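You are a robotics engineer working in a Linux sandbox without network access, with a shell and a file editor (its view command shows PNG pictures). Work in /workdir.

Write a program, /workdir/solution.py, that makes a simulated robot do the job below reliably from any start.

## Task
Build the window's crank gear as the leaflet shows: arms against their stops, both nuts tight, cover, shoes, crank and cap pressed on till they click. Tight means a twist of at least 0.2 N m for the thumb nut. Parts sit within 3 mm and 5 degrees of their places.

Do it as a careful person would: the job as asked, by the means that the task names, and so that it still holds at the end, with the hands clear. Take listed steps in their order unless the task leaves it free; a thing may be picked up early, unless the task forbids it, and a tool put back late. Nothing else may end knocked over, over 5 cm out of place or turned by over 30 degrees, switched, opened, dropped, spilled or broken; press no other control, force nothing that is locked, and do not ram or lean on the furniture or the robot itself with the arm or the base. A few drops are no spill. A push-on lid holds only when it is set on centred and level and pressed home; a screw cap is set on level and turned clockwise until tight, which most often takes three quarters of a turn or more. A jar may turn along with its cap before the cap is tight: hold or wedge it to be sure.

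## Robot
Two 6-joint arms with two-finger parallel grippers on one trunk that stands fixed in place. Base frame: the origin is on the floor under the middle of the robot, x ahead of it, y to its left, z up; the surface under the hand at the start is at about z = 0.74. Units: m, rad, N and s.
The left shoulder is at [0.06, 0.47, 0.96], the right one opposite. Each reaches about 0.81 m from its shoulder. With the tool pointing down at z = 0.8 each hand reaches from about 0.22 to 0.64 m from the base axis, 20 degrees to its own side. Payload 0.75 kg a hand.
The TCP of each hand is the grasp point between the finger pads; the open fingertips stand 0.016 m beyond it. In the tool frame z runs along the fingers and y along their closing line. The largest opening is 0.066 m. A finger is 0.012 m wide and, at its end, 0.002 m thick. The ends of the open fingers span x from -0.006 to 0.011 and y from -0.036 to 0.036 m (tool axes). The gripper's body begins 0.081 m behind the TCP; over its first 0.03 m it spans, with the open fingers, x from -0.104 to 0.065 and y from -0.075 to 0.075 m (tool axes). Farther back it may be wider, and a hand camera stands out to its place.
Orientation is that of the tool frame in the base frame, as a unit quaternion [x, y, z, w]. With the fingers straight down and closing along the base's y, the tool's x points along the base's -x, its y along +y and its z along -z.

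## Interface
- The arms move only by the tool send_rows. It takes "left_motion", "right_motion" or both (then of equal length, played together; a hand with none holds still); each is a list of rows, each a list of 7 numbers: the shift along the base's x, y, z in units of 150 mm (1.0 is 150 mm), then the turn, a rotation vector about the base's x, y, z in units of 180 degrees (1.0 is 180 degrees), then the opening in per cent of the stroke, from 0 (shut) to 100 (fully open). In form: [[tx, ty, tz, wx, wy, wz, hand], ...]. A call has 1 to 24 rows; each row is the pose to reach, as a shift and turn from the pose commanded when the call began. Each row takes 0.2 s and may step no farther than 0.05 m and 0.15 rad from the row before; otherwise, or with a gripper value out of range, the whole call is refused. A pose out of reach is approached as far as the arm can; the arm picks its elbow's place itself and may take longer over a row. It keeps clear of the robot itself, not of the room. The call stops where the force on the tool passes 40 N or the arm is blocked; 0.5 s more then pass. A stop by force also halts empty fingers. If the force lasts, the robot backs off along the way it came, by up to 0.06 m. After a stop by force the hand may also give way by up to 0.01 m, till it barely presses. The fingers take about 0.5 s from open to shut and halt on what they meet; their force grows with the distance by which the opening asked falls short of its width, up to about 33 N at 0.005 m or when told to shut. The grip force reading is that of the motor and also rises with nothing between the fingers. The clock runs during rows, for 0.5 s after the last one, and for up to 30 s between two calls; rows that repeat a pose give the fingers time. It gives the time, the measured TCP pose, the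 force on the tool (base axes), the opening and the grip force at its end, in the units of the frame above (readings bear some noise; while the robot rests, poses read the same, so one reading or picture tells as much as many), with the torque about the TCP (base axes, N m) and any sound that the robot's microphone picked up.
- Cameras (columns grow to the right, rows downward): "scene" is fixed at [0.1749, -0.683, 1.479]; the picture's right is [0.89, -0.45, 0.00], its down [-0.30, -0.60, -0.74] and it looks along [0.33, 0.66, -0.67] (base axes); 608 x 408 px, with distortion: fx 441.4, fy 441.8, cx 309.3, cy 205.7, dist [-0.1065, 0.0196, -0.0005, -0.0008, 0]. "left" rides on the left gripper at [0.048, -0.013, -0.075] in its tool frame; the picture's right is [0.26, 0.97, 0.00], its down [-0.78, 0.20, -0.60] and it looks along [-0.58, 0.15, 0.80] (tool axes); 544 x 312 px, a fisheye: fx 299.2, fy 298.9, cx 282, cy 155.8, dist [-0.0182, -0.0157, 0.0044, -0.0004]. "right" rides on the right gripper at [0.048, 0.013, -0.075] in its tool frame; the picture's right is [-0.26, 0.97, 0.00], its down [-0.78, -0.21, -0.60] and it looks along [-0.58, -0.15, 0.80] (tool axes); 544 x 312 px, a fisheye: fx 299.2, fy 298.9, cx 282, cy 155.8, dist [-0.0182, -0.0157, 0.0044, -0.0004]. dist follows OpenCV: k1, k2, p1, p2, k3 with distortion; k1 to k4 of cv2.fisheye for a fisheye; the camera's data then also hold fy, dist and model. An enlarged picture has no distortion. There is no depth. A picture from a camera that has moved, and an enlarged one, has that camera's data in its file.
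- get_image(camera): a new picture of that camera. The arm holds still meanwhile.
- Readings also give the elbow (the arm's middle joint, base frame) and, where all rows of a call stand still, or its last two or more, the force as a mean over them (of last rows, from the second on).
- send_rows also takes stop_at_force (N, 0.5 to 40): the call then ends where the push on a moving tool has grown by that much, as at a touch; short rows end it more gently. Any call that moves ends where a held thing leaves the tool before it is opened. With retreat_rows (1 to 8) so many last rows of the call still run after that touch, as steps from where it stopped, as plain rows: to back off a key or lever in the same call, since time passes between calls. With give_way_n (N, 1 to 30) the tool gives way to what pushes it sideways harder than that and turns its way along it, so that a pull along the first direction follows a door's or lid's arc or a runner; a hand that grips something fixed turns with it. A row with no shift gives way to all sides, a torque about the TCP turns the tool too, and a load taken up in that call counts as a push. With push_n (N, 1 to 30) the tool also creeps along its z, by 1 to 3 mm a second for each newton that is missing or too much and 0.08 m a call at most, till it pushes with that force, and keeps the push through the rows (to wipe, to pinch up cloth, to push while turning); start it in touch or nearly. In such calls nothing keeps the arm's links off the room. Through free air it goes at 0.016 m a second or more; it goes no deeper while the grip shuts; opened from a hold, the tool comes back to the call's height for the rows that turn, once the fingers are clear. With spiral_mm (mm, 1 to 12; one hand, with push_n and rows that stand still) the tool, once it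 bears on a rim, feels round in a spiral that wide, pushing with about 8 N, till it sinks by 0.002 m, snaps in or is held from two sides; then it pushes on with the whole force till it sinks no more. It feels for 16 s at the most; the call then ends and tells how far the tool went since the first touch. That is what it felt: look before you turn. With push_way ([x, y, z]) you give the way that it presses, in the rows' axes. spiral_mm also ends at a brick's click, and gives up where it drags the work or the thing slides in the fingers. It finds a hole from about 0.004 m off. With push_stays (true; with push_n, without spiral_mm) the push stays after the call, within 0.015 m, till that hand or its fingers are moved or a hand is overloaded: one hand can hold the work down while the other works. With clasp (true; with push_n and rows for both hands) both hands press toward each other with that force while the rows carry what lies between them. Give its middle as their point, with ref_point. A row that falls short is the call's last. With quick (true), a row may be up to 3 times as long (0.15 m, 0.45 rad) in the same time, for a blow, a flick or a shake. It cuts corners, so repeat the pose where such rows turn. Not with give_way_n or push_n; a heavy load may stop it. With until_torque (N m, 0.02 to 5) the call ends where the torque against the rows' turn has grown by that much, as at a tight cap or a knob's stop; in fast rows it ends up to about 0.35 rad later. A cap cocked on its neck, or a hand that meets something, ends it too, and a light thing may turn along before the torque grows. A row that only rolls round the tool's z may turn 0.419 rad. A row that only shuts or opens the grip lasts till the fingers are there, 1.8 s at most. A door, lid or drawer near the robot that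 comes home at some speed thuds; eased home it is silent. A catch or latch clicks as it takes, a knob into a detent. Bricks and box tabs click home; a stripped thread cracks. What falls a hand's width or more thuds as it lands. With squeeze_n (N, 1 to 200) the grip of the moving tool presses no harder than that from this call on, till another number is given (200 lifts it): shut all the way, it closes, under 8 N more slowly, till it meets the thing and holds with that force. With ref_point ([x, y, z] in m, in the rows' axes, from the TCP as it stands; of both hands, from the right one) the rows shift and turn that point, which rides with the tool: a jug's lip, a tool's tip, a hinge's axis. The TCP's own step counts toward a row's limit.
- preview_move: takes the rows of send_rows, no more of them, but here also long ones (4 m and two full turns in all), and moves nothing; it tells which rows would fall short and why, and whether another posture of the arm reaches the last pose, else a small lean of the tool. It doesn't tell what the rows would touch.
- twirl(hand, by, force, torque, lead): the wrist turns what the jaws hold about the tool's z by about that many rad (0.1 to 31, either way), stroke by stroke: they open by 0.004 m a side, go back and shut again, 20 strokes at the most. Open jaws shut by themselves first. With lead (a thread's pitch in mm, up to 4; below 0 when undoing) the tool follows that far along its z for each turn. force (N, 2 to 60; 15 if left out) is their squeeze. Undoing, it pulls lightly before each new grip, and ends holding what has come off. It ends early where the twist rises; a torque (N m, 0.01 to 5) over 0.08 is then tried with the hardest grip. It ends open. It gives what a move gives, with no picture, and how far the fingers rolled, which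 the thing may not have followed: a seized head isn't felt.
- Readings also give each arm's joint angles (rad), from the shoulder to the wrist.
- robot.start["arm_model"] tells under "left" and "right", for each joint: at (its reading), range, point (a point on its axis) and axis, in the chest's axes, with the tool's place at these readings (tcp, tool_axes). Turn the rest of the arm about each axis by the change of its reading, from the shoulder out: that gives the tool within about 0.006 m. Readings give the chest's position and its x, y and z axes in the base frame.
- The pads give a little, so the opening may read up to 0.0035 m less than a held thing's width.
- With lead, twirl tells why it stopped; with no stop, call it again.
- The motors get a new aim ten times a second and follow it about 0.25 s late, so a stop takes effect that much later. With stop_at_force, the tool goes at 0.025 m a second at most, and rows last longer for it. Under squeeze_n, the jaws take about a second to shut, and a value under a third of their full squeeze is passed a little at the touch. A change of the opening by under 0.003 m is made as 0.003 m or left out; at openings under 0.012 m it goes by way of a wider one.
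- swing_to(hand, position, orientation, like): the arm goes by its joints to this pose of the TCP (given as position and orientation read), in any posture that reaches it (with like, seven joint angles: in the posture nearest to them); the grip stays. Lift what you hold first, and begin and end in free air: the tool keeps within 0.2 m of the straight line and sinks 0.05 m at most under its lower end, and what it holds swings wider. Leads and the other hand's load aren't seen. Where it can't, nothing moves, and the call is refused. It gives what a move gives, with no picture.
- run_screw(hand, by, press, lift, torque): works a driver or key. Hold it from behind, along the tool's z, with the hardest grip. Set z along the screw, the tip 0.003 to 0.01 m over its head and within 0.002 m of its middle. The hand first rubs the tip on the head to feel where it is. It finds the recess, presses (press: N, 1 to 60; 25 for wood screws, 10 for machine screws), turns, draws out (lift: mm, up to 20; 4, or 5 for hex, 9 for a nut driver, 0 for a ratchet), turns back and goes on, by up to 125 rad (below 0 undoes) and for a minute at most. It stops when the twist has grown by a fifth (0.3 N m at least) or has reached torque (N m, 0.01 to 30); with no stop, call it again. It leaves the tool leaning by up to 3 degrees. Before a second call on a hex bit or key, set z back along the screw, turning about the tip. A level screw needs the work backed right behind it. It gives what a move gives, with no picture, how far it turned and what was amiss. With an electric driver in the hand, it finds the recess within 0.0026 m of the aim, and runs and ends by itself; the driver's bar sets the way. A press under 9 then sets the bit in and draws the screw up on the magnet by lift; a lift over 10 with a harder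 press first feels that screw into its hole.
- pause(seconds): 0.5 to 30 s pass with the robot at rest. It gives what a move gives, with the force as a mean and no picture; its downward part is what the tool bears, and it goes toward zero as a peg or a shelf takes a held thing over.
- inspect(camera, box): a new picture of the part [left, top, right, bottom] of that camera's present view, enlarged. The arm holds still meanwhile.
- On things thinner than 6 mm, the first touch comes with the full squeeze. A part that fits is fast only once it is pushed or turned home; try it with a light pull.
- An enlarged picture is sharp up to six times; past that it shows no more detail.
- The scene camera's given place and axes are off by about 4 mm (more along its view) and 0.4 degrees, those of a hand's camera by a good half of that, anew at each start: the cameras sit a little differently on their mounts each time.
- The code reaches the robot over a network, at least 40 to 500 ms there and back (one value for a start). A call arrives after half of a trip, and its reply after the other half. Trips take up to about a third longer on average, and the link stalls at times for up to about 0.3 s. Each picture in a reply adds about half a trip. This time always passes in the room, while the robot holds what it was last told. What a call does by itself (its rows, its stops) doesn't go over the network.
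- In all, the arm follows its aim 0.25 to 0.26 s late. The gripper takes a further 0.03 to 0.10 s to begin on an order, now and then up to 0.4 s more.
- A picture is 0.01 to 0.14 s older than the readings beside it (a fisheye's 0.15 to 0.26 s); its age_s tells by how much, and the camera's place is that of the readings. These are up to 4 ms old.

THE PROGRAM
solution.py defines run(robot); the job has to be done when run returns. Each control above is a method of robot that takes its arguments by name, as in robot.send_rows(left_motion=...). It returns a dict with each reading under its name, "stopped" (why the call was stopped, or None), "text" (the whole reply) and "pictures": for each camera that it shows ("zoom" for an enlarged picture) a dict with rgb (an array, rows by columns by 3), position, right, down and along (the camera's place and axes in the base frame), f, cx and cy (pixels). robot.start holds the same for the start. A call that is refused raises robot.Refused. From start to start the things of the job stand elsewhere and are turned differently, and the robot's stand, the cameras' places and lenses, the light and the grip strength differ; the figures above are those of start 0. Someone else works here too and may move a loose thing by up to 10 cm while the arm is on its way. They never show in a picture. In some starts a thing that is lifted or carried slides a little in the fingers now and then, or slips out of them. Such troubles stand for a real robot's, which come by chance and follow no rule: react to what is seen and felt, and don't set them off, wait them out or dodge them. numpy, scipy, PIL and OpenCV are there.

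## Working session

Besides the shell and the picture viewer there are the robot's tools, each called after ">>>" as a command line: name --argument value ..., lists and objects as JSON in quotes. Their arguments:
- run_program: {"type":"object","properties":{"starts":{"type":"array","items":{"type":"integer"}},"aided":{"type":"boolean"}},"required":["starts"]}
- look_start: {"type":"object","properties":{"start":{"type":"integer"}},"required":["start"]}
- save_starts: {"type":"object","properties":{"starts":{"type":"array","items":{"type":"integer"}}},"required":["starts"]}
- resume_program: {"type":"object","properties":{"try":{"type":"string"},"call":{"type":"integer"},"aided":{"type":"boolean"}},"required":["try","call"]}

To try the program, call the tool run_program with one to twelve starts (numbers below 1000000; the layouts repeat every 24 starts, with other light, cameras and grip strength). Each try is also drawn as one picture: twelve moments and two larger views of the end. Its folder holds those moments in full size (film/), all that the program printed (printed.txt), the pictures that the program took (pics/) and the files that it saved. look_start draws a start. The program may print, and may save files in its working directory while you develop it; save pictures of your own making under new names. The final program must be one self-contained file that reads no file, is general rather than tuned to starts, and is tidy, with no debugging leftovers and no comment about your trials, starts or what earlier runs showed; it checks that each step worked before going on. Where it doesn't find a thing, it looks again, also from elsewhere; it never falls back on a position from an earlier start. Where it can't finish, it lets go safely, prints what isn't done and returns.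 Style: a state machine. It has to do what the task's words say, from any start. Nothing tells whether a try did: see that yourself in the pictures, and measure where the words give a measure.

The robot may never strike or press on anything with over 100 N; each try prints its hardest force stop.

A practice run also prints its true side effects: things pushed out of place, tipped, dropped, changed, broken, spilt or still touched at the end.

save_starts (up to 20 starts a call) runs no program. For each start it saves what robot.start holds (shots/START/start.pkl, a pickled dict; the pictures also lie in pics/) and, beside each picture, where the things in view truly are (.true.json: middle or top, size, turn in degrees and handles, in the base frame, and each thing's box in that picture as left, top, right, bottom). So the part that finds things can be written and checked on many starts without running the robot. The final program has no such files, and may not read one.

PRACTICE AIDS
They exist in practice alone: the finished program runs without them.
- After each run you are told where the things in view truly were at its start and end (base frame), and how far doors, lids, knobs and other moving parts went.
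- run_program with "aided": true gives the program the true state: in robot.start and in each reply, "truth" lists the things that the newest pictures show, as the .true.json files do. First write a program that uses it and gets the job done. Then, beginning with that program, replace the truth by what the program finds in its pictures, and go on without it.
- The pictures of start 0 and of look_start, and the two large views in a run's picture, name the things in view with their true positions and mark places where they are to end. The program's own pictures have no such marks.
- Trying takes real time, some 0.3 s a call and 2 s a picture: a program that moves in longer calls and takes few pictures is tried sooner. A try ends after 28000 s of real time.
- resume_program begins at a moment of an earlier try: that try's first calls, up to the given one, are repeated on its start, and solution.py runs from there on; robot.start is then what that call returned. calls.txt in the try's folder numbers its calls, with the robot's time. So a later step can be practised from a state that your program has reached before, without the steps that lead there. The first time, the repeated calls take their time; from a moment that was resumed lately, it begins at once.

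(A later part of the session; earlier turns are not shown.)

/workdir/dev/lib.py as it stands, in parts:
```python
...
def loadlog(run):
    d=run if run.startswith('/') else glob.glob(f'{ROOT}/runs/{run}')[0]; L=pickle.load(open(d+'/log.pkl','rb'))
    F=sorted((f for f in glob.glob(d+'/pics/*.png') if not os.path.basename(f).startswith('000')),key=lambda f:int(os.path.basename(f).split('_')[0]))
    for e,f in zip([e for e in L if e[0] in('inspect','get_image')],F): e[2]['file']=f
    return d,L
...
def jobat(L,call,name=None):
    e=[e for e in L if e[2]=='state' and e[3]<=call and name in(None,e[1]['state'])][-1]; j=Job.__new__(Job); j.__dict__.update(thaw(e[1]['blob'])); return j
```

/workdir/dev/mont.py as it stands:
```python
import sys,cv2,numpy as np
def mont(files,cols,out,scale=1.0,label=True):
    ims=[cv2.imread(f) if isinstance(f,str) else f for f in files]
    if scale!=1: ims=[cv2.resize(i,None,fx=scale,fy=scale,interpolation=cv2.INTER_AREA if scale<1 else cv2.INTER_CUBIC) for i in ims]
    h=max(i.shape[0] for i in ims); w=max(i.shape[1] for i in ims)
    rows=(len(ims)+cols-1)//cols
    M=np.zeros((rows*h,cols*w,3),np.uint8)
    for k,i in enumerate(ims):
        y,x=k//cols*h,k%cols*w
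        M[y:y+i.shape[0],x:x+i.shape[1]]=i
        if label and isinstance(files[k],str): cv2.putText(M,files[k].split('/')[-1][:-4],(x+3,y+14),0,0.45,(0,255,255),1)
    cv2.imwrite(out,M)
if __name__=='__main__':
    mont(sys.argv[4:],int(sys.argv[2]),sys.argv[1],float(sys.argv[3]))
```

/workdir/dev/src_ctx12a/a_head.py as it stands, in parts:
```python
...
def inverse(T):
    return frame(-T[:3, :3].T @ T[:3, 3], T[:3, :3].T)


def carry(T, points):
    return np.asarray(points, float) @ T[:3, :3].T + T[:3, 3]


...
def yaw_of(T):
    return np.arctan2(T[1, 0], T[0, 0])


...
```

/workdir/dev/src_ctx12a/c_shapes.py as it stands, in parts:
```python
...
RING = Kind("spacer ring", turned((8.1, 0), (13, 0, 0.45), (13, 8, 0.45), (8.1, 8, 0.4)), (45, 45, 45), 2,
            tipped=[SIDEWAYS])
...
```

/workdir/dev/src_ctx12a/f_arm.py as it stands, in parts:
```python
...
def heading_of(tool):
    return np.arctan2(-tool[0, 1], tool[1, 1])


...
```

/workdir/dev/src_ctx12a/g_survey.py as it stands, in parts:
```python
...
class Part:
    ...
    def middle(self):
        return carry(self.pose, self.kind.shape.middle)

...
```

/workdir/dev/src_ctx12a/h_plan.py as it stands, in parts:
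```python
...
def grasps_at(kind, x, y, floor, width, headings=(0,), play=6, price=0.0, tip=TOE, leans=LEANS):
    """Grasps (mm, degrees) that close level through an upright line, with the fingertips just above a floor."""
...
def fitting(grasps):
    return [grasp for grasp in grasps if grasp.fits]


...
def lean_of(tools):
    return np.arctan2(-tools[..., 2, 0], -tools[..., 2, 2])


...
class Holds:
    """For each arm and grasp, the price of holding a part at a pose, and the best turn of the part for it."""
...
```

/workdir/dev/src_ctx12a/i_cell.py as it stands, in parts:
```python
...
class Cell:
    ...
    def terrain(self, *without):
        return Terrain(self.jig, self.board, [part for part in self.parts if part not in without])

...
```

```bash
cd /workdir; cat src/f_arm.py src/e_fit.py
```

```text
# ---------------------------------------------------------------- the arms

UPPER_ARM, FOREARM, HAND = np.array([0.05955, 0, 0.3]), 0.3, 0.2
LOWEST = np.array([-1.5, -1.2, 0.38, -1.9, 0.3, -2.9])
HIGHEST = np.array([1.5, 1.21, 2.55, 1.9, 2.12, 2.9])
OVERRUN = np.array([0.05, 0.02, 0.05, 0.05, 0.05, 0.05])
DOWN = np.diag([-1.0, 1, -1])
STROKE = 0.066
TOE = np.array([6, 0, 15]) * MM         # where the line through the pads' contacts leaves the fingertips
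SAG = np.array([0, -27, -10, 0, -6, 0]) * 1e-3          # rad by which a joint rests off its aim at full reach
SLACK = np.array([5, 13.5, 7.5, 3, 3, 3]) * 1e-3        # rad by which a moving joint trails its aim
STIFFNESS = np.array([60, 230, 240, 35, 80, 20])        # N m per rad
CRUISE = TABLE + 0.115
BODY_FRONT, BODY_TOP = 0.187, 0.94


def chain(q):
    """The tool's frame as seen from the shoulder, with the joints' axes and a point on each."""
    upper = rot_z(q[0]) @ rot_y(q[1])
    fore = upper @ rot_y(q[2])
    rolled = fore @ rot_z(q[3])
    tool = rolled @ rot_y(q[4]) @ rot_z(q[5])
    elbow = upper @ UPPER_ARM
    wrist = elbow + FOREARM * fore[:, 2]
    axes = np.array([UP, upper[:, 1], upper[:, 1], fore[:, 2], rolled[:, 1], tool[:, 2]])
    return frame(wrist + HAND * tool[:, 2], tool), axes, np.array([0 * UP, 0 * UP, elbow, wrist, wrist, wrist])


def jacobian(q, point=None):
    tool, axes, points = chain(q)
    return np.r_[np.cross(axes, (tool[:3, 3] if point is None else point) - points).T, axes.T]


def unchain(T):
    """The joint angles for tool frames seen from the shoulder; the arm is stretched where they are too far."""
    x, y, z = np.moveaxis(T[..., :3, 3] - HAND * T[..., :3, 2], -1, 0)
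    upper, crook = norm(UPPER_ARM), np.arctan2(UPPER_ARM[0], UPPER_ARM[2])
    bend = np.arccos(np.clip((x * x + y * y + z * z - upper ** 2 - FOREARM ** 2) / (2 * upper * FOREARM), -1, 1))
    waist = np.arctan2(y, x)
    pitch = np.arctan2(np.hypot(x, y), z) - np.arctan2(FOREARM * np.sin(bend), upper + FOREARM * np.cos(bend)) + bend
    M = Rotation.from_euler("ZY", np.stack([waist, pitch], -1).reshape(-1, 2)).as_matrix()
    M = np.swapaxes(M, 1, 2).reshape(T[..., :3, :3].shape) @ T[..., :3, :3]
    return np.stack([waist, pitch - bend - crook, bend + crook, np.arctan2(M[..., 1, 2], M[..., 0, 2]),
                     np.arccos(np.clip(M[..., 2, 2], -1, 1)), np.arctan2(M[..., 2, 1], -M[..., 2, 0])], -1)


def weight_on(q):
    """The arm's own weight on each joint, as a share of that at full reach."""
    tool, axes, points = chain(q)
    arms = [(1.0, 0.6 * points[2], 2), (0.75, (points[2] + points[3]) / 2, 3), (0.85, points[3] + 0.07 * tool[:3, 2], 5)]
    torque = sum(mass * (np.cross(place - points, -UP) * axes).sum(1) * (np.arange(6) < n) for mass, place, n in arms)
    return torque / [1, 1.04, 0.4, 0.06, 0.06, 1]


def usable(q, beyond=0):
    return ((q >= LOWEST - 2.5 * beyond) & (q <= HIGHEST + beyond)).all(-1)


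def heading_of(tool):
    return np.arctan2(-tool[0, 1], tool[1, 1])


def near_body(points):
    return ((points[..., 0] < BODY_FRONT) & (points[..., 2] < BODY_TOP)).any(-1)


def attitude(heading, lean):
    """Tool axes that close level and across the heading, with the fingers leaning along it."""
    return rot_z(heading) @ rot_y(-lean) @ DOWN


class Setback(Exception):
    """A step did not go as planned."""


class Arm:
    """One arm with its readings, its aim, and what the pictures have shown of its errors."""

    # joint offsets, bending under the arm's weight, the shoulder's place and the camera's place on the hand
    ERRORS = np.r_[0.015, 0.018, 0.018, 0.05, 0.04, 0.05, 0.008, 0.008, 0.008,
                   [0.006] * 3, [0.007] * 3, [0.003] * 3, [0.004] * 3]
    DRIFT = np.r_[[0.0006] * 3, [0.0016] * 3, [0] * 3, [0.0003] * 3, [0] * 9]

    def __init__(self, robot, side):
        self.robot, self.side, self.outward = robot, side, 1 if side == "left" else -1
        self.signs = np.array([-1, 1, 1, -1, 1, -1]) if side == "left" else np.ones(6)
        start = robot.start
        self.shoulder = frame(np.round(np.add(start["chest position"], start["arm_model"][side]["point"][1]), 3))
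        self.errors, self.doubt = np.zeros(len(self.ERRORS)), spreads(*self.ERRORS)
        self.aim, self.plan, self.lead, self.bias = None, None, np.zeros(6), np.zeros(6)
        self.opening, self.clicks, self.pops = STROKE, 0, 0
        self.camera, self.load, self.girth = camera_points(self.outward), np.empty((0, 3)), -np.inf
        self.read(start)
        self.mount = inverse(self.shoulder @ chain(self.q)[0]) @ View(start["pictures"][side]).pose

    def call(self, control, **arguments):
        """Uses one of the robot's controls, and listens meanwhile for snaps that take, pop open or fall back in."""
        try:
            reply = getattr(self.robot, control)(**arguments)
        except self.robot.Refused as refusal:
            raise Setback(f"the {self.side} arm refuses: {refusal}") from refusal
        heard = " ".join(line for line in reply.get("text", "").splitlines() if line.startswith("heard"))
        for sound in re.findall("pop|snap|click", heard):
            if sound == "pop":
                self.pops += 1
            elif self.pops:
                self.pops -= 1
            else:
                self.clicks += 1
        return reply

    def read(self, reply):
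        """Takes the joint angles from a reply, made finer by the tool's place."""
        def own(name):
            return np.array(reply[f"{self.side}_{name}"], float)

        q = np.delete(own("joint angles"), 2) * self.signs
        rest = own("position") - (self.shoulder @ chain(q)[0])[:3, 3]
        J = jacobian(q)[:3]
        self.q = q + J.T @ np.linalg.solve(J @ J.T + 0.01 * np.eye(3), rest)
        self.width, self.force, self.torque = own("gripper_width"), own("contact_force"), own("wrist_torque")

    def bends(self, q, errors):
        bends = errors[:6].copy()
        bends[[1, 2, 4]] += errors[6:9] * weight_on(q)[[1, 2, 4]]
        return bends

    def tool(self, q=None, errors=None):
        """Where the tool truly is at these joint readings."""
        q, errors = self.q if q is None else q, self.errors if errors is None else errors
        return nudged(self.shoulder, errors[9:15]) @ chain(q + self.bends(q, errors))[0]

    def eye(self, errors=None):
        """The hand camera's frame in the tool's."""
        return nudged(self.mount, (self.errors if errors is None else errors)[15:])

    def joints(self, tool):
        """The joint readings at which the tool truly has this pose (or these poses)."""
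        q = unchain(inverse(nudged(self.shoulder, self.errors[9:15])) @ tool)
        return q - (self.bends(q - self.errors[:6], self.errors) if q.ndim == 1 else self.errors[:6])

    def sight(self, view, shape, pose=None, others=()):
        """Learns the arm's errors from where a known shape shows: at a pose in the room, or else on the hand."""
        def seen(errors):
            anchor = self.tool(view.q) if pose is None else self.tool(view.q, errors)
            return gap(view.pose @ inverse(anchor @ self.eye(errors)) @ frame(pivot), frame(pivot))

        view.pose = self.tool(view.q) @ self.eye()
        pivot = view.pose[:3, 3]
        J = np.array([seen(self.errors + 1e-6 * e) for e in np.eye(len(self.errors))]).T / 1e-6
        doubt = self.doubt if pose is None else self.doubt + spreads(*self.DRIFT)
        prior = J @ doubt @ J.T + (spreads(*[4e-4] * 6) if pose is None else spreads(*[1e-5] * 6))
        fit = locate([view], shape, self.tool(view.q) if pose is None else pose, prior, others, pivot)
        if fit.score > 0.55 and fit.count > (25 if pose is None else 90):
            gain = doubt @ J.T @ np.linalg.inv(prior)
            self.errors = self.errors + gain @ fit.twist
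            self.doubt = doubt + gain @ (fit.doubt - prior) @ gain.T
            view.pose = self.tool(view.q) @ self.eye()
            return fit
        return None

    def picture(self):
        view = View(self.call("get_image", camera=self.side)["pictures"][self.side])
        self.q = view.q = unchain(inverse(self.shoulder) @ view.pose @ inverse(self.mount))
        view.pose = self.tool() @ self.eye()
        view.blockers = [(finger_shape(self.width), inverse(self.eye()))]
        return view

    def wake(self):
        """Gives the arm an aim that is known."""
        aim = self.q + SAG * weight_on(self.q)
        tool = self.shoulder @ chain(aim)[0]
        self.aim, self.plan, self.lead, self.bias = aim, self.q, np.zeros(6), np.zeros(6)
        self.read(self.call("swing_to", hand=self.side, position=tool[:3, 3].tolist(),
                            orientation=Rotation.from_matrix(tool[:3, :3]).as_quat().tolist(),
                            like=np.insert(aim * self.signs, 2, 0).tolist()))

    def send(self, aims, opening=None):
        """Sets the fingers and then plays joint aims as rows. False where a stop ended them early."""
        if opening not in (None, self.opening):
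            self.opening, aims = float(opening), [self.aim, *aims]
        for first in range(0, len(aims), 24):
            before, batch = chain(self.aim)[0], aims[first:first + 24]
            rows = [[*(gap(chain(aim)[0], before) / np.repeat([0.15, np.pi], 3)).tolist(), 100 * (self.opening / STROKE)]
                    for aim in batch]
            reply = self.call("send_rows", **{f"{self.side}_motion": rows})
            self.read(reply)
            self.aim = np.array(batch[-1])
            stopped = reply["stopped"] or "out of reach" in reply["text"]
            if stopped:
                self.wake()
            if self.width < self.girth:
                raise Setback(f"what the {self.side} hand held has slipped out")
            if stopped:
                return False
        return True

    def follow(self, path, opening=None, stride=0.044, push=np.zeros(6)):
        """Goes through joint readings; each joint's aim leads by its sag, by its friction and by a wrench to exert."""
        aims = [self.aim, self.aim]
        for q in path:
            self.lead, self.plan = np.clip(self.lead + 10 * (q - self.plan), -SLACK, SLACK), q
            aims.append(q + SAG * weight_on(q) + self.lead + self.bias)
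        if push.any():
            aims[-1] = aims[-1] + jacobian(self.plan, carry(chain(self.plan)[0], TOE)).T @ push / STIFFNESS
        if not self.send(paced(aims, stride), opening):
            return False
        if np.abs(self.q - self.plan).max() > 0.25:
            self.wake()
            return False
        return True

    def grip(self, opening):
        return self.send([self.aim], opening)

    def line(self, start, goal):
        """Joint readings along the straight way between two poses of the tool, as far as it can be gone."""
        twist = gap(goal, start)
        count = 1 + int(max(norm(twist[:3]) / 0.003, norm(twist[3:]) / 0.03))
        path = (self.joints(nudged(start, twist * k / count)) for k in range(1, count + 1))
        return list(itertools.takewhile(lambda q: usable(q, OVERRUN), path))

    def glide(self, goal, **options):
        return self.follow(self.line(self.tool(self.plan), goal), **options)

    def extent(self, q):
        """Points on the hand and its load."""
        return carry(self.tool(q), np.vstack([hand_points(STROKE), self.camera, self.load]))

    def lowest(self, q):
        return self.extent(q)[:, 2].min()

    def travel(self, goal, opening=None, ground=None):
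        """Goes straight up, over the ground's heights or else over everything, and straight down to these joint readings."""
        path = np.linspace(self.plan, goal, 2 + int(np.abs(goal - self.plan).max() / 0.04))
        tools = np.array([self.tool(q) for q in path])
        lifts = np.array([((ground(X) if ground else CRUISE) - X[:, 2]).max() for X in map(self.extent, path)])
        fixed = [0, -1] if ground else slice(None)
        lifts[fixed] = np.maximum(lifts[fixed], 0)
        along = np.r_[0, np.cumsum(norm(np.diff(tools[:, :2, 3], axis=0)))]
        heights = (tools[:, 2, 3] + lifts - np.abs(along[:, None] - along)).max(1)
        heights = np.minimum(np.maximum.accumulate(heights), np.maximum.accumulate(heights[::-1])[::-1])
        above = [raised(tool, height - tool[2, 3]) for tool, height in zip(tools, heights)]
        up, on = self.line(tools[0], above[0]), [*map(self.joints, above), *self.line(tools[-1], above[-1])[::-1], goal]
        legs = [(up, None), (on, opening)] if len(up) > 1 and opening not in (None, self.opening) else [(up + on, opening)]
        self.bias = np.zeros(6)
        for way, width in legs:
            if not self.follow(np.clip(way, LOWEST - 0.1, HIGHEST + OVERRUN), width, 0.03 if ground else 0.044):
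                raise Setback(f"the {self.side} arm was stopped on its way")

    def park(self):
        self.travel(np.array([1.4 * self.outward, -0.3, 1.95, 0, 1.3, 0]))

    def funnel(self, goal):
        """The way down to a pose, by height, on which every joint keeps turning one way and so lands evenly."""
        end = self.joints(goal)
        rates = (self.joints(raised(goal, 0.005)) - end) / 0.005
        rates += np.array([0, 0.5, -1, 0, 0.5, 0]) * max(0, rates[2] + 1.5)
        least = np.array([0.25, 0, 0, 0.7, 0.7, 0.7])
        choices = np.where(np.abs(rates) < least, least * list(itertools.product((1, -1), repeat=6)), rates)
        rates = choices[norm((choices - rates) @ jacobian(end).T * [1, 1, 0.3, 0.03, 0.03, 0.03]).argmin()]
        return lambda height: end + rates * height

    def land(self, goal, top=0.012):
        """Comes down the funnel to a pose, making up on the way for what the joints fall short."""
        way = self.funnel(goal)
        self.glide(self.tool(way(top + 0.004)), stride=0.012)
        for height, gain in ((0.6 * top, 0.6), (0.25 * top, 0.4), (0, 0)):
            self.follow(np.linspace(self.plan, way(height), 6)[1:], stride=0.004)
            self.bias += gain * np.clip(self.plan - self.q, -0.012, 0.012)
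        return gap(self.tool(), goal)

    def ease(self):
        """Stops pushing, wherever the arm has got to."""
        self.plan, self.lead, self.bias = self.q, np.zeros(6), np.zeros(6)
        self.follow([self.q])

    def press(self, tool, forces):
        """Pushes straight down under a pose of the tool, with one force after another, until something clicks."""
        aside, self.bias = np.zeros(3), np.zeros(6)
        for force in forces:
            if self.clicks or self.pops:
                break
            miss = gap(tool, self.tool())[:3]
            aside = np.clip(aside + 0.5 * miss * [1, 1, 0], -0.004, 0.004)
            self.plan = self.joints(frame(aside - miss * UP) @ tool)
            went = self.follow([self.plan], stride=0.003, push=np.r_[-force * UP, 0, 0, 0])
            note("press", want=force, off=gap(self.tool(), tool), force=self.force, clicks=self.clicks)  # dev
            if not went or norm(gap(tool, self.tool())[:3] * [1, 1, 0.5]) > 0.006:
                break
        self.ease()


def paced(aims, stride):
    """Rows along the joint aims that start and end gently and are at most a stride long."""
    corners = np.array(aims)
    dense = np.vstack([np.linspace(a, b, 2 + int(np.abs(b - a).max() / 0.1))[:-1] for a, b in zip(corners, corners[1:])]
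                      + [corners[-1]])
    tools = [chain(q)[0] for q in dense]
    steps = np.array([gap(b, a) for a, b in zip(tools, tools[1:])])
    cost = np.max([norm(steps[:, :3]) / stride, norm(steps[:, 3:]) / min(0.14, 12 * stride),
                   np.abs(np.diff(dense, axis=0)).max(1) / 0.2], 0)
    along = np.r_[0, np.cumsum(cost + 1e-9)]
    speeds = np.r_[0.5, np.ones(int(np.ceil(max(0, along[-1] - 1.3)))), 0.6, 0.2]
    marks = np.r_[np.cumsum(speeds) / speeds.sum(), 1] * along[-1]
    return np.stack([np.interp(marks, along, dense[:, j]) for j in range(6)], 1)


COMPASS = np.array([f(np.arange(8) * np.pi / 8) for f in (np.cos, np.sin)])


class Fit:
    """Where a shape was seen: pose, twist from the guess, its covariance, and the share of edges found.

    Poorest is that share among the edges that run the way in which the fewest were found."""

    def __init__(self, pose, twist, doubt, score=0, poorest=0, count=0):
        self.pose, self.twist, self.doubt, self.score, self.count = pose, twist[:6], doubt[:6, :6], score, count
        self.evidence, self.poorest = count * (score - 0.35), poorest
        self.swell = twist[6]  # dev


def spreads(*sigmas):
    return np.diag(np.square(sigmas))


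def refine(views, shape, guess, doubt, others=(), pivot=None, widths=(4, 2.5, 1.6, 1.1, 1), twist=np.zeros(6)):
    """Moves the shape, by a twist about the pivot with this covariance, until its edges lie on the pictures'.

    The shape may also swell a little, as blur and light make it seem to."""
    pivot = frame(carry(guess, shape.middle) if pivot is None else pivot)
    swell = np.clip(0.005 * shape.radius, 0.09 * MM, 0.3 * MM) / shape.radius
    firmness, twist = np.linalg.inv(block_diag(doubt, swell ** 2)), np.r_[twist, 0]
    for width in widths:
        moved = nudged(pivot, twist[:6])
        pose, found = moved @ inverse(pivot) @ guess, []
        for view in views:
            P, T = view.outline(shape, pose, others)
            if len(P) > 8:
                P = P + twist[6] * (P - shape.middle)
                X = carry(pose, P)
                pixels, normals = view.trace(inverse(view.pose) @ pose, P, T)
                G = (((view.project(X + 1e-5 * np.eye(3)[:, None]) - pixels) * normals).sum(-1) / 1e-5).T
                slopes = np.c_[G, np.cross(X - moved[:3, 3], G), (G * (X - carry(pose, shape.middle))).sum(1)]
                found.append((slopes, normals, *view.steps(pixels, normals, 2.5 * width)))
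        if not found:
            return Fit(guess, np.zeros(7), doubt)
        A, normals, offsets, strengths = (np.vstack(f) for f in zip(*found))
        step, trust = np.zeros(7), min(1, 80 * len(found) / len(A)) / (0.6 * width) ** 2
        for _ in range(4):
            rest, weight = match_steps(offsets, strengths, A @ step, width)
            H = A.T @ (A * weight[:, None]) * trust + firmness
            step += np.linalg.solve(H, A.T @ (rest * weight) * trust - firmness @ (twist + step))
        twist = twist + step
    score = weight.mean() - 0.004 * max(0, firmness[6, 6] * twist[6] ** 2 - 4)
    facing = (normals @ COMPASS) ** 6 + 1e-9
    poorest = (weight @ facing / facing.sum(0)).min()
    return Fit(nudged(pivot, twist[:6]) @ inverse(pivot) @ guess, twist, np.linalg.inv(H), score, poorest, len(A))


def grain_of(image, blur):
    """Which way the edges of a picture run: doubled angles as vectors, at most 1 long."""
    soft = cv2.GaussianBlur(image, (0, 0), blur)
    gx, gy = cv2.Sobel(soft, -1, 1, 0) / 8, cv2.Sobel(soft, -1, 0, 1) / 8
    a, b, c = (gx * gx).mean(2), (gx * gy).mean(2), (gy * gy).mean(2)
    faint = (cv2.GaussianBlur(soft.mean(2), (0, 0), 4) + 12) * 0.08 / blur ** 1.5
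    return np.dstack([a - c, 2 * b]) / (a + c + faint)[..., None]


def doubled(normals):
    return np.stack([normals[..., 0] ** 2 - normals[..., 1] ** 2, 2 * normals[..., 0] * normals[..., 1]], -1)


def hunt(view, shape, guess, doubt, others, pivot):
    """The twists about the pivot, out to three times the doubt, at which the shape's edges lie best on the picture's."""
    P, T = view.outline(shape, guess, others, 120)
    if len(P) < 12:
        return []
    X, root = carry(guess, P) - pivot, np.linalg.cholesky(doubt)
    pixels, normals = view.trace(inverse(view.pose) @ guess, P, T)
    moves = np.array([(view.project(pivot + X + 1e-3 * (t[:3] + np.cross(t[3:], X))) - pixels).ravel() for t in root.T])
    ways, sizes, _ = np.linalg.svd(moves * 1e3 / np.sqrt(len(P)), full_matrices=False)
    cell = 2.5
    while np.prod(2 * (3 * sizes / cell).astype(int) + 1) > 25000:
        cell *= 1.1
    ticks = [np.arange(-int(3 * s / cell), int(3 * s / cell) + 1) * cell / s for s in np.maximum(sizes, 1e-6)]
    grid = np.stack(np.meshgrid(*ticks), -1).reshape(-1, 6)
    grid = grid[norm(grid) < 3.3]
    twists = grid @ (root @ ways).T
    pixels = view.project(pivot + twists[:, None, :3] + X @ Rotation.from_rotvec(-twists[:, 3:]).as_matrix())
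    grain = sample(grain_of(view.tones, 0.5 * cell), pixels)
    score = ((grain * doubled(normals)).sum(-1) * view.shows(pixels)).mean(1) - 0.003 * norm(grid) ** 2
    best = []
    while len(best) < 4 and score.max() > 0:
        best.append(np.argmax(score))
        score[norm((grid - grid[best[-1]]) * sizes) < 2.1 * cell] = 0
    return [(twists[i], cell) for i in best]


def locate(views, shape, guess, doubt, others=(), pivot=None):
    """The best fit of the shape to the views within the doubt about its guessed pose."""
    pivot = carry(guess, shape.middle) if pivot is None else pivot
    fits = [refine(views, shape, guess, doubt, others, pivot, [*(w for w in (9, 6, 4, 2.5) if w < 1.5 * cell), 1.6, 1.1, 1], twist)
            for twist, cell in hunt(views[-1], shape, guess, doubt, others, pivot) or [(np.zeros(6), 3)]]
    return max(fits, key=lambda f: f.score - 0.002 * f.twist @ np.linalg.solve(doubt, f.twist))


def peaks(score, size):
    """Flat indices of the local maxima, best first."""
    score = score.astype(np.float32)
    tops = np.flatnonzero(score >= cv2.dilate(score, np.ones((size, size))))
    return tops[np.argsort(-score.ravel()[tops])]
```

```bash
cd /workdir/dev; cat why.py lib.py; cat mk.py; sed -n 1,200p rec.py | head -120; ls; ls ../ | head -40
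```

```text
"""why.py RUN call : belief vs truth of the loose parts of the next seat's kind, and prices"""
from see import *
def truth_at(L,call):
    out={}
    for e in L:
        if e[0]!='note' and isinstance(e[2],dict) and 'truth' in e[2] and e[3]<=call:
            for t in e[2]['truth']: out[t['name']]=(e[3],t)
    return out
if __name__=='__main__':
  for a in sys.argv[1:]:
    run,call=a.split(':'); call=int(call); d,L=loadlog(run); j=jobat(L,call,'pick')
    seats=[s for s in j.seats if not s.done]; seat=seats[0]; print('##',a,seat.kind.name,'jig',j.jig.pose[:2,3].round(3))
    for s in seats:
        if s.kind is seat.kind: print(' seat',(j.jig.pose@s.pose)[:3,3].round(3),j.seat_holds(s).prices.min(1).round(1))
    for p in j.parts:
        if p.kind is seat.kind:
            h=j.holds(grasps_of(p.kind),p.pose,p)
            print(' belief',p.middle.round(4),'seated',bool(p.seat),'up',p.pose[:3,2].round(2),'rest',[r is p.rest for r in p.kind.rests].index(True),'hold',h.prices.min(1).round(1))
            if not p.seat: j.seat=seat; ok=j.plan_carry(p); print('  route',ok,round(j.move.price,1))
import glob,json,pickle,os,sys,time
ROOT='/workdir'
def source(skip=()): return ''.join(open(f).read() for f in sorted(glob.glob(ROOT+'/src/*.py')) if os.path.basename(f)[0] not in skip)
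for _f in sorted(glob.glob(ROOT+'/src/*.py')): exec(compile(open(_f).read(),_f,'exec'))
from mont import mont
def loadview(png):
    d=json.load(open(png[:-4]+'.json')); d['rgb']=cv2.imread(png)[...,::-1]; return View(d)
def draw(view,items,scale=2,crop=None,gamma=0.8):
    im=cv2.resize((255*(view.rgb[...,::-1]/255.)**gamma).astype(np.uint8),None,fx=scale,fy=scale,interpolation=cv2.INTER_CUBIC)
    cols=[(0,0,255),(0,255,0),(255,0,255),(0,255,255),(255,255,0)]
    for k,(s,T) in enumerate(items):
        P,_=view.outline(s,T,[b for b in items if b[1] is not T],3000)
        for u in view.project(carry(T,P)): cv2.circle(im,tuple(int(round(x)) for x in ((u+.5)*scale-.5)*4),2,cols[k%5],-1,shift=2)
    if crop is not None:
        c=(view.project(crop[0])*scale).astype(int); w,h=crop[1:]; im=cv2.getRectSubPix(im,(w,h),(float(c[0]),float(c[1])))
    return im
np.set_printoptions(precision=2,suppress=True,linewidth=170)
def loadlog(run):
    d=run if run.startswith('/') else glob.glob(f'{ROOT}/runs/{run}')[0]; L=pickle.load(open(d+'/log.pkl','rb'))
    F=sorted((f for f in glob.glob(d+'/pics/*.png') if not os.path.basename(f).startswith('000')),key=lambda f:int(os.path.basename(f).split('_')[0]))
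    for e,f in zip([e for e in L if e[0] in('inspect','get_image')],F): e[2]['file']=f
    return d,L
def logview(d,e):
    p=dict(list(e[2]['pictures'].values())[0]); p['rgb']=cv2.imread(e[2]['file'])[...,::-1]; return View(p)
def note(*a,**k): pass
def checkpoint(*a): pass
def thaw(blob):
    g=dict(globals()); s=open(ROOT+'/dev/rec.py').read(); exec(s[s.index('def all_grasps'):s.index('def checkpoint')],g); g['io']=__import__('io'); return g['thaw'](blob)
def jobat(L,call,name=None):
    e=[e for e in L if e[2]=='state' and e[3]<=call and name in(None,e[1]['state'])][-1]; j=Job.__new__(Job); j.__dict__.update(thaw(e[1]['blob'])); return j
import sys,glob
"""mk.py [final | resume RUN CALL STATE | extra files]"""
src=''.join(open(f).read() for f in sorted(glob.glob('/workdir/src/*.py'))); a=sys.argv[1:]
if a[:1]==['final']: src=''.join(l for l in src.splitlines(True) if not l.rstrip().endswith('# dev'))
else:
    src+=open('/workdir/dev/rec.py').read()
    if a[:1]==['resume']: src+=f'RESUME=({a[1]!r},{a[2]},{a[3]!r})\n'; a=a[4:]
    for f in a: src+=open(f).read()
open('/workdir/solution.py','w').write(src); compile(src,'solution.py','exec'); print(len(src.splitlines()),'lines')


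import pickle, time, traceback, os, io
LOG = []
def strip(r):
    r = dict(r)
    if r.get('pictures'): r['pictures'] = {k: {a: b for a, b in p.items() if a != 'rgb'} for k, p in r['pictures'].items()}
    return r
class Rec:
    n = 0; pics = 0; clock = 0; truth = None
    def __init__(s, robot): s.robot = robot; s.start = robot.start; s.Refused = robot.Refused; LOG.append(('start', {}, strip(robot.start), 0))
    def __getattr__(s, n):
        f = getattr(s.robot, n)
        def g(**kw):
            r = f(**kw); Rec.n += 1; LOG.append((n, kw, strip(r), Rec.n)); Rec.clock = r.get('clock', Rec.clock)
            if n not in ('get_image','inspect') and (r.get('stopped') or extra(r)): note('event', text=str(extra(r))[:110])
            return r
        return g
_vi = View.__init__
def _vinit(s, p): _vi(s, p); s.call = Rec.n
View.__init__ = _vinit
def fmt(v):
    if isinstance(v, np.ndarray): return '[' + ' '.join(f'{x:.1f}' for x in v.ravel() * (1e3 if np.abs(v).max(initial=0) < .5 else 1)) + ']'
    if isinstance(v, float): return f'{v*1e3:.1f}m' if abs(v) < .1 else f'{v:.2f}'
    return str(v)
def note(tag, view=None, items=(), **kw):
    line = f'{Rec.n} {Rec.clock:.0f}s {tag} ' + ' '.join(f'{k}={fmt(v)}' for k, v in kw.items() if v is not None)
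    with open('notes.txt', 'a') as f: f.write(line + '\n')
    if view is not None: kw.update(call=view.call, cam=view.pose.copy(), q=getattr(view, 'q', None), items=[(k.name, p.copy()) for k, p in items], blockers=[T for _, T in view.blockers])
    LOG.append(('note', kw, tag, Rec.n))
def save(): pickle.dump(LOG, open('log.pkl', 'wb'))
def extra(r): return [l for l in r['text'].splitlines() if not l.startswith(('left_','right_','clock','chest','left joints','right joints','stops so far','truth'))] or None
def all_grasps(): return [g for k in KINDS for g in grasps_of(k)] + [g for k in (SHOE, CRANK, CAP) for g in presses_of(k)] + [g for k in (LEVER, CRANK) for g in nudges_of(k)]
class Freezer(pickle.Pickler):
    def persistent_id(s, o):
        if isinstance(o, Kind): return ('kind', o.name)
        if isinstance(o, Rec): return ('robot', 0)
        if isinstance(o, Grasp): return ('grasp', (o.kind.name, o.pose.tolist(), o.width, o.opening))
        if isinstance(o, type) and globals().get(o.__name__) is o and o.__module__ == Part.__module__: return ('class', o.__name__)
def thaw(blob, robot=None):
    class U(pickle.Unpickler):
        def persistent_load(s, k):
            t, v = k
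            if t == 'grasp': return min((g for g in all_grasps() if g.kind.name == v[0]), key=lambda g: np.abs(g.pose - v[1]).sum() + abs(g.width - v[2]) + abs(g.opening - v[3]))
            return robot if t == 'robot' else globals()[v] if t == 'class' else next(k for k in KINDS + [JIG] if k.name == v)
    return U(io.BytesIO(blob)).load()
def checkpoint(job, state):
    b = io.BytesIO(); Freezer(b).dump({k: v for k, v in job.__dict__.items() if k != 'begin'})
    LOG.append(('note', dict(state=state.__name__, blob=b.getvalue()), 'state', Rec.n))
    with open('notes.txt', 'a') as f: f.write(f'{Rec.n} @{state.__name__}\n')
    if state.__name__ == 'pick': save()
RESUME = None
def devrun(robot):
    try:
        if RESUME:
            run, call, name = RESUME; L = pickle.load(open(f'/workdir/runs/{run}/log.pkl', 'rb')); d = [e[1] for e in L if e[2] == 'state' and e[3] == call and e[1]['state'] == name][0]
            first = dict(L[0][2]); first['pictures'] = {k: dict(p, rgb=np.zeros((408, 608, 3) if k == 'scene' else (312, 544, 3), np.uint8)) for k, p in first['pictures'].items()}
            robot.start = first; Rec.n = call
            job = Job(robot); job.__dict__.update(thaw(d['blob'], robot)); job.begin = getattr(job, name)
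        else: job = Job(robot)
        globals()['JOB'] = job
        job.run()
    except Exception: note('EXC', t=traceback.format_exc()); print(traceback.format_exc()[-500:])
    finally: save()
a_dump.py
a_tmp.py
a_tmp2.py
base0.py
base1.py
bench.pkl
bench.py
brief.py
cam0.py
close.py
dims.pkl
dims.py
drops.py
dropstat.py
ed.py
errfit.py
fingerfit.py
fit2.py
fit3.py
fit4.py
fitdims.py
handcal.pkl
handcal.py
kin0.py
lib.py
lint.py
mk.py
mkbench.py
mock.py
mont.py
pop.py
rec.py
run_grasps.py
see.py
src_ctx11a
src_ctx12a
src_ctx5
src_ctx8
src_ctx9
t_cal.py
t_mc.py
t_route.py
t_scan.py
t_seat.py
t_survey.py
t_sv2.py
topview.py
tr.py
why.py
dev
pics
runs
shots
solution.py
src
start0
```

```bash
cd /workdir/dev; cat > a_tmp.py <<'E'
from lib import *
d,L=loadlog('026_start23')
st=[e for e in L if e[2]=='state' and e[1]['state']=='pick']
for e in (st[0],st[5]):
    j=jobat(L,e[3],'pick'); print(e[3],'jig',j.jig.pose[:2,3].round(3),np.degrees(yaw_of(j.jig.pose)).round(1))
    for p in j.parts:
        loc=carry(inverse(j.jig.pose),p.middle)
        if not p.seat and loc[1]>0: print('  ',p.kind.name,(loc*1e3).round(),p.middle.round(3))
    ring=max((p for p in j.parts if p.kind is RING and not p.seat),key=lambda p:carry(inverse(j.jig.pose),p.middle)[1])
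    T=j.terrain(ring)
    for floor in (0.8,2,3,4,5):
      for play in (6,3):
        G=fitting(grasps_at(RING,0,0,floor,25.9,np.arange(0,7.5,2.5),play=play,leans=np.arange(20,56,2.5)))
        h=Holds(j.arms,G,ring.pose,T)
        b=np.unravel_index(h.prices.argmin(),h.prices.shape); tool=h.poses[b]@G[b[1]].pose
        print(floor,play,h.prices.min(1).round(1),'lean',np.degrees(lean_of(tool)).round(),'head',np.degrees(heading_of(tool)).round())
E
python a_tmp.py; cat t_route.py; cat t_mc.py | head -60
```

```text
36 jig [0.54 0.07] -89.9
   collar [-286.  160.    7.] [0.7  0.35 0.75]
   spacer ring [187.  50.   4.] [ 0.59 -0.12  0.74]
   spacer ring [46. 72.  4.] [0.61 0.02 0.74]
   spindle [-167.    3.   36.] [0.54 0.23 0.78]
0.8 6 [1000.1 1000.1] lean 20.0 head 88.0
0.8 3 [1000.1 1000.1] lean 20.0 head 88.0
2 6 [1000.1 1000.1] lean 20.0 head 88.0
2 3 [1000.1 1000.1] lean 20.0 head 88.0
3 6 [1000.1 1000.1] lean 20.0 head 88.0
3 3 [1000.1 1000.1] lean 20.0 head 88.0
4 6 [  12.5 1000.1] lean 38.0 head -28.0
4 3 [   7.2 1000.1] lean 38.0 head -43.0
5 6 [   6.  1000.1] lean 40.0 head -43.0
5 3 [   6.  1000.1] lean 40.0 head -43.0
216 jig [0.54 0.07] -89.9
   collar [-286.  160.    7.] [0.7  0.35 0.75]
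   spacer ring [187.  50.   4.] [ 0.59 -0.12  0.74]
   spacer ring [46. 72.  4.] [0.61 0.02 0.74]
   spindle [-166.    5.   36.] [0.55 0.23 0.78]
0.8 6 [1000.1 1000.1] lean 20.0 head 88.0
0.8 3 [1000.1 1000.1] lean 20.0 head 88.0
2 6 [1000.1 1000.1] lean 20.0 head 88.0
2 3 [1000.1 1000.1] lean 20.0 head 88.0
3 6 [1000.1 1000.1] lean 20.0 head 88.0
3 3 [1000.1 1000.1] lean 20.0 head 88.0
4 6 [  12.9 1000.1] lean 38.0 head -28.0
4 3 [   9.9 1000.1] lean 38.0 head -28.0
5 6 [   7.2 1000.1] lean 38.0 head -43.0
5 3 [   7.2 1000.1] lean 38.0 head -43.0
from t_survey import *
for k in map(int,sys.argv[1:]):
    c=cell(k); j=Job(Stub(k)); j.jig,j.parts,j.board=c.jig,c.parts,c.board; t0=time.time(); s=''
    for _ in range(60):
        if all(x.done for x in j.seats): break
        try: j.pick()
        except Setback as e: s+=f' <{e}>'; j.seat.done=True; continue
        m,p=j.move,j.chosen; j.busy=m.arm; s+=f" {p.kind.name[-4:]}:{m.arm.side[0]}{m.price:.0f}"+('' if m.rest is None else '!' if j.shunned else '>')
        if m.rest is None: j.settle(); j.seat.done=True; p.pose=raised(m.goal,-j.seat.drop)
        else: p.pose=m.rest
    print(k,c.jig.pose[:2,3].round(2),f'{time.time()-t0:.0f}s',s,flush=True)
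"""t_mc.py N zone kind.. : share of random dropped poses that have a route"""
from t_survey import *
import multiprocessing as mp
cv2.setNumThreads(1)
KN={k.name:k for k in KINDS}
def trial(a):
    seed,kn,ri,zone=a; rng=np.random.default_rng(seed); k=int(rng.integers(0,11)); c=cell(k); j=Job(Stub(k)); j.jig,j.parts,j.board=c.jig,c.parts,c.board; kind=KN[kn]
    for s in j.seats:
        ps=[p for p in j.parts if p.kind is s.kind and not p.seat]
        if s.kind is kind: j.seat=s; break
        if ps: p=ps[0]; p.pose=j.jig.pose@s.pose; p.seat=s; s.part=p
        s.done=True
    j.parts=[p for p in j.parts if p.kind is not kind]; t=j.terrain()
    lo,hi={'front':([-.25,-.23],[.25,-.05]),'side':([-.26,-.05],[.26,.05]),'back':([-.25,.05],[.25,.11]),'top':([-.14,-.045],[.14,.045])}[zone]
    for _ in range(3000):
        x,y=rng.uniform(lo,hi); pose=j.jig.pose@frame([x,y,0],rot_z(rng.uniform(0,WHOLE)))@kind.rests[ri]; p=Part(kind,pose)
        if zone=='top':
            f=t.floor[t.cells(p.points)]
            if f.max()-f.min()<0.002: p.pose=raised(pose,f.max()-TABLE); break
        elif t.clearance(p.points)>-0.0006: break
    else: return a,None,0,''
    j.parts.append(p); s=''; t0=time.time(); tot=0
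    for _ in range(6):
        try: j.pick()
        except Setback: return a,False,time.time()-t0,s+f' k{k} ({x*1e3:.0f},{y*1e3:.0f}) hold{j.holds(grasps_of(kind),p.pose,p).prices.min():.0f}'
        m=j.move; s+=f" {j.chosen.kind.name[-4:]}:{m.arm.side[0]}{m.price:.0f}({np.degrees(lean_of(m.start@m.grasp.pose)):.0f},{np.degrees(lean_of(m.goal@m.grasp.pose)):.0f})"
        if m.rest is None: return a,True,time.time()-t0,s
        j.chosen.pose=m.rest
    return a,False,time.time()-t0,s+' LOOP'
if __name__=='__main__':
    n=int(sys.argv[1]); A=[(i,k.name,ri,z) for z in sys.argv[2].split(',') for k in KINDS if any(x in k.name for x in sys.argv[3:]) for ri in range(len(k.rests)) for i in range(n)]
    with mp.Pool(int(os.environ.get("NP",2))) as p: R=p.map(trial,A,chunksize=1)
    for key,g in itertools.groupby(R,lambda r:r[0][1:]):
        g=[r for r in g if r[1] is not None]; print(key,f'{sum(r[1] for r in g)}/{len(g)} {np.mean([r[2] for r in g] or [0]):.0f}s', '|'.join(r[3] for r in g if not r[1])[:150],' OK:',[r[3] for r in g if r[1]][:1])
```

```bash
cd /workdir; ls shots | tr '\n' ' '; echo; for f in runs/0[12]*/notes.txt; do awk -v f=$(basename $(dirname $f)) '/=====/{k=$0} /slipped out/{sub(/.*kind=/,"",k); print f, $1, k}' $f; done | cut -c1-120; cat dev/drops.py
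```

```text
0 1 10 11 2 3 4 5 6 7 8 9 
018_start4 177 toothed arm moves=[('right', 0.5)] lean=10.00
020_start2 197 toothed arm moves=[('right', 0.6), ('left', 4.1)] lean=0.0m
021_start4 189 toothed arm moves=[('right', 1.1)] lean=9.95
022_start0 228 toothed arm moves=[('right', 1.8)] lean=24.03
022_start0 256 toothed arm moves=[('right', 3.5)] lean=25.30
022_start0 631 thumb nut moves=[('right', 1.2)] lean=24.19
022_start0 657 thumb nut moves=[('right', 5.9)] lean=36.10
022_start28 181 toothed arm moves=[('right', 0.7)] lean=16.75
024_start0 50 bearing moves=[('left', 2.0)] lean=35.00
024_start0 241 bushing moves=[('right', 2.0)] lean=24.26
024_start25 157 bushing moves=[('left', 2.2)] lean=17.08
024_start25 362 spacer ring moves=[('right', 0.1), ('mat', 0)] lean=-0.29
024_start26 91 bushing moves=[('left', 4.2)] lean=34.97
024_start3 59 bearing moves=[('right', 0.5)] lean=24.10
024_start3 170 bushing moves=[('right', 1.9)] lean=24.37
024_start3 251 toothed arm moves=[('right', 1.6), ('mat', 0)] lean=0.24
024_start3 315 toothed arm moves=[('right', 1.6)] lean=24.32
024_start3 375 spacer ring moves=[('right', 1.8)] lean=24.35
024_start3 458 spindle moves=[('left', 0.9)] lean=35.08
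024_start30 95 bushing moves=[('left', 2.7)] lean=30.14
024_start30 333 spacer ring moves=[('right', 2.1)] lean=24.36
024_start30 410 spacer ring moves=[('right', 6.0)] lean=13.11
024_start32 49 bearing moves=[('right', 5.9)] lean=39.85
024_start33 146 bushing moves=[('left', 5.1)] lean=35.30
024_start33 352 toothed arm moves=[('left', 0.0), ('mat', 0)] lean=9.96
024_start34 91 bearing moves=[('right', 0.7)] lean=24.20
024_start34 597 spindle moves=[('right', 0.5)] lean=23.26
024_start35 263 toothed arm moves=[('right', 0.4), ('mat', 0)] lean=0.11
024_start35 353 spacer ring moves=[('right', 4.7)] lean=39.95
024_start35 782 thumb nut moves=[('left', 0.5)] lean=10.15
024_start35 970 cover moves=[('left', 1.6)] lean=24.06
024_start5 153 toothed arm moves=[('left', 9.5)] lean=34.88
024_start52 114 bushing moves=[('right', 1.6)] lean=17.23
024_start52 259 spacer ring moves=[('right', 3.2)] lean=9.93
024_start52 330 spacer ring moves=[('right', 1.0)] lean=30.06
024_start52 384 top plate moves=[('right', 2.8)] lean=34.98
024_start52 413 top plate moves=[('right', 3.6)] lean=40.04
024_start52 728 collar moves=[('right', 0.6)] lean=17.27
024_start7 126 bushing moves=[('left', 2.2)] lean=30.28
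024_start7 235 toothed arm moves=[('right', 6.6)] lean=35.23
024_start7 327 toothed arm moves=[('right', 0.4), ('mat', 0)] lean=-42.3m
025_start74 438 top plate moves=[('right', 1.6)] lean=35.06
025_start75 916 crank moves=[('left', 3.7), ('mat', 0)] lean=-2.54
025_start82 369 top plate moves=[('right', 1.1)] lean=29.69
026_start16 283 toothed arm moves=[('right', 9.9)] lean=44.54
026_start18 171 toothed arm moves=[('right', 1.4)] lean=17.06
026_start21 213 toothed arm moves=[('left', 5.4)] lean=35.09

_follow, _take, DROP = Arm.follow, Handler.take, dict(armed=False, seen=set(), rng=None)
def _take2(self, part, move):
    _take(self, part, move)
    if DROP['rng'] is None: DROP['rng'] = np.random.default_rng(int(abs(self.jig.pose[0, 3]) * 1e7))
    DROP['armed'] = id(self.seat) not in DROP['seen'] and DROP['rng'].random() < 0.4
    DROP['seen'].add(id(self.seat))
def _follow2(self, path, opening=None, stride=0.044, push=np.zeros(6)):
    if DROP['armed'] and len(self.load) and stride == 0.03:
        DROP['armed'] = False
        _follow(self, path[:DROP['rng'].integers(1, len(path) + 1)], None, stride)
        note('DROP', at=self.tool()[:3, 3] - [0.5, 0, TABLE]); self.grip(min(STROKE, self.width + 0.012)); self.grip(0)
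    return _follow(self, path, opening, stride, push)
Arm.follow, Handler.take = _follow2, _take2
```

```bash
cd /workdir; awk '$1>=185 && $1<=330' runs/026_start21/notes.txt | grep -v "review\|sight" | cut -c1-170 | head -70; cat dev/t_scan.py
```

```text
185 355s study score=0.56 twist=[0.3 -0.6 -0.3 -2.7 -2.2 -1.4] lscore=0.56 width=[7.6]
189 362s down planned=2.0m off=[-0.5 -0.7 1.5 0.3 -1.0 -4.0] force=[1.3 1.8 1.3]
190 364s down planned=-1.5m off=[-0.7 -0.4 -0.7 -0.1 -0.5 -3.8] force=[-0.2 0.7 3.5]
191 365s down planned=-4.0m off=[-0.6 -0.6 -0.7 -0.8 -1.7 -2.1] force=[-0.7 -1.3 9.9]
193 @choose
193 @pick
193 @look
198 389s spot score=0.67 poorest=0.63 twist=[-1.5 0.3 -0.4 -1.8 -1.4 -4.1] misfit=0.31 ev=[159] flip=False
198 389s ===== kind=toothed arm moves=[('left', 5.4)] lean=35.09
198 @fetch
201 396s take score=0.81 twist=[0.1 -1.3 -0.6 3.3 -1.2 -0.7] swell=-1.3m
203 398s take score=0.74 twist=[0.2 -0.1 -0.1 0.0 -1.1 -3.8] swell=-0.1m
208 405s take score=0.64 twist=[0.3 0.0 0.0 1.4 -0.4 -2.7] swell=0.0m
208 405s landed miss=[0.3 -0.7 -0.4]
209 406s closed width=[7.2] want=8.0m
211 408s study score=0.62 twist=[-0.3 -0.6 0.9 -6.4 12.4 13.7] lscore=0.63 width=[7.2]
211 @fit
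212 412s event text=['stopped in row 8 (left hand): the held thing left the tool; the commanded pose is now the measured one']
213 413s SETBACK text=what the left hand held has slipped out
213 @recover
215 @choose
215 @search
218 421s scan found=[('toothed arm', 0.54)]
218 @choose
218 @verify
220 434s spot score=0.64 poorest=0.62 twist=[0.3 -0.1 1.1 -0.6 -24.3 4.5] misfit=0.71 ev=[143] flip=False
220 @choose
220 @pick
220 @look
225 454s spot score=0.45 poorest=0.37 twist=[7.0 -3.1 2.5 -32.2 35.4 38.3] misfit=1.17 ev=[50] flip=False
225 454s SETBACK text=the toothed arm is not where it was
225 @recover
227 @choose
227 @search
229 459s scan found=[('toothed arm', 0.44)]
229 @choose
229 @search
231 472s scan found=[]
231 @choose
231 @search
233 506s scan found=[('thumb nut', 0.3)]
233 @choose
233 @survey
249 543s survey n=15
249 @choose
249 @search
251 561s scan found=[]
251 @choose
251 @search
253 588s scan found=[]
253 @choose
253 @search
255 614s scan found=[('toothed arm', 0.32)]
255 @choose
255 @search
257 634s scan found=[]
257 @choose
257 @search
259 667s scan found=[('toothed arm', 0.38), ('toothed arm', 0.36)]
259 @choose
259 @search
261 699s scan found=[('toothed arm', 0.37)]
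261 @choose
261 @search
263 733s scan found=[('thumb nut', 0.31)]
263 @choose
263 @search
265 765s scan found=[('toothed arm', 0.31)]
265 @choose
265 @search
"""t_scan.py RUN:call ... -> /tmp/m.png : rerun scan on logged scan views"""
from see import *
def fix(j):
    for p in [j.jig,*j.parts,*j.phantoms]: p.kind=KN[p.kind.name]; p.eye=getattr(p,'eye',None)
    return j
if __name__=='__main__':
  ims=[]
  for a in sys.argv[1:]:
    run,call=a.split(':'); call=int(call); d,L=loadlog(run); P=picfiles(d,L)
    e=[e for e in L if e[0]=='note' and e[2]=='scan' and e[3]==call][0]
    j=fix(jobat(L,call-1)); j.phantoms=[]; v=noteview(d,L,e[1],P); t=time.time()
    F=j.scan(v,j.finds[0].middle if getattr(j,'finds',0) else j.leads[0][0])
    print(a,f'{time.time()-t:.0f}s',[(p.kind.name[-4:],round(float(p.merit),2),(p.middle*1e3).round().astype(int).tolist(),round(np.degrees(np.arccos(p.pose[2,2].clip(-1,1))))) for p in F])
    im=draw(v,[],1.3); 
    for i,p in enumerate(F):
        for u in v.project(carry(p.pose,v.outline(*p.body)[0])): cv2.circle(im,tuple(int(x) for x in (u+.5)*1.3),0,[(0,0,255),(0,255,0),(255,0,255),(0,255,255)][i%4],-1)
    ims.append(im)
  while len(ims)%2: ims.append(ims[0]*0)
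  cv2.imwrite('/tmp/m.png',np.vstack([np.hstack(ims[i:i+2]) for i in range(0,len(ims),2)]))
```

```bash
cd /workdir; for f in runs/02[256]*/notes.txt; do awk -v f=$(basename $(dirname $f)) '/=====/{k=$0; sub(/.*kind=/,"",k); sub(/ moves.*lean/," lean",k)} /SLID/{s=$0; sub(/.*SLID=/,"",s); print f, $1, k, s}' $f; done | cut -c1-130 | head -60; grep -h -i "slid\|slip\|trouble\|moved" runs/026*/printed.txt | sort | uniq -c | head; ls runs/026_start21
```

```text
022_start2 104 bushing lean=35.16 [-0.9 0.9 0.0 78.2 92.3 3.1] width=[12.9]
022_start8 384 spacer ring lean=30.00 [0.4 -0.8 -0.9 65.3 118.6 1.6] width=[24.3]
022_start8 789 collar lean=17.07 [-1.2 0.8 -2.0 181.1 178.0 -1.3] width=[22.5]
022_start8 885 shoe lean=23.94 [0.3 0.8 -2.6 -100.4 49.9 -0.6] width=[16.5]
022_start9 103 bushing lean=35.19 [-0.1 0.1 -0.6 139.2 102.0 6.3] width=[12.9]
025_start73 494 top plate lean=23.81 [-1.4 0.4 -2.3 6.5 62.5 14.8] width=[37.2]
025_start73 1033 crank lean=9.85 [-0.2 1.0 -7.3 -30.0 30.5 2.6] width=[6.8]
025_start73 1086 crank lean=17.06 [-1.9 4.7 -9.0 243.8 117.0 2.4] width=[22.6]
025_start74 220 toothed arm lean=29.89 [-0.5 -0.4 -5.8 42.3 -50.3 -4.9] width=[7.2]
025_start75 245 toothed arm lean=23.81 [-0.2 -1.8 -3.3 -40.2 34.6 -3.6] width=[7.3]
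025_start81 241 toothed arm lean=34.73 [-0.3 -0.7 7.2 91.3 0.7 1.7] width=[7.3]
025_start81 605 top plate lean=24.33 [0.7 1.7 5.9 223.0 1.4 -13.3] width=[6.2]
025_start81 619 top plate lean=24.33 [-0.2 1.3 3.4 157.6 -7.0 4.0] width=[6.2]
025_start81 669 top plate lean=24.33 [-0.1 1.0 1.4 66.2 5.5 1.7] width=[6.2]
025_start82 800 cover lean=29.98 [-1.0 2.6 0.8 89.0 37.8 -3.8] width=[58.4]
026_start16 133 bushing lean=35.17 [-0.3 -0.2 -0.6 -86.2 99.3 -2.4] width=[13.0]
026_start16 267 toothed arm lean=44.54 [-1.8 -0.4 1.7 -53.3 1.1 -57.1] width=[7.4]
026_start16 277 toothed arm lean=44.54 [-2.7 -1.0 0.7 -6.1 74.1 -54.4] width=[7.7]
026_start20 245 toothed arm lean=39.86 [-0.8 -1.4 3.8 -108.1 15.6 -16.5] width=[7.4]
026_start20 835 cover lean=24.01 [-0.0 3.0 -5.8 10.4 -1.9 1.1] width=[58.1]
      1 what the left hand held has slipped out
      2 what the right hand held has slipped out
calls.txt
film
film.png
log.pkl
notes.txt
pics
printed.txt
solution.py
```

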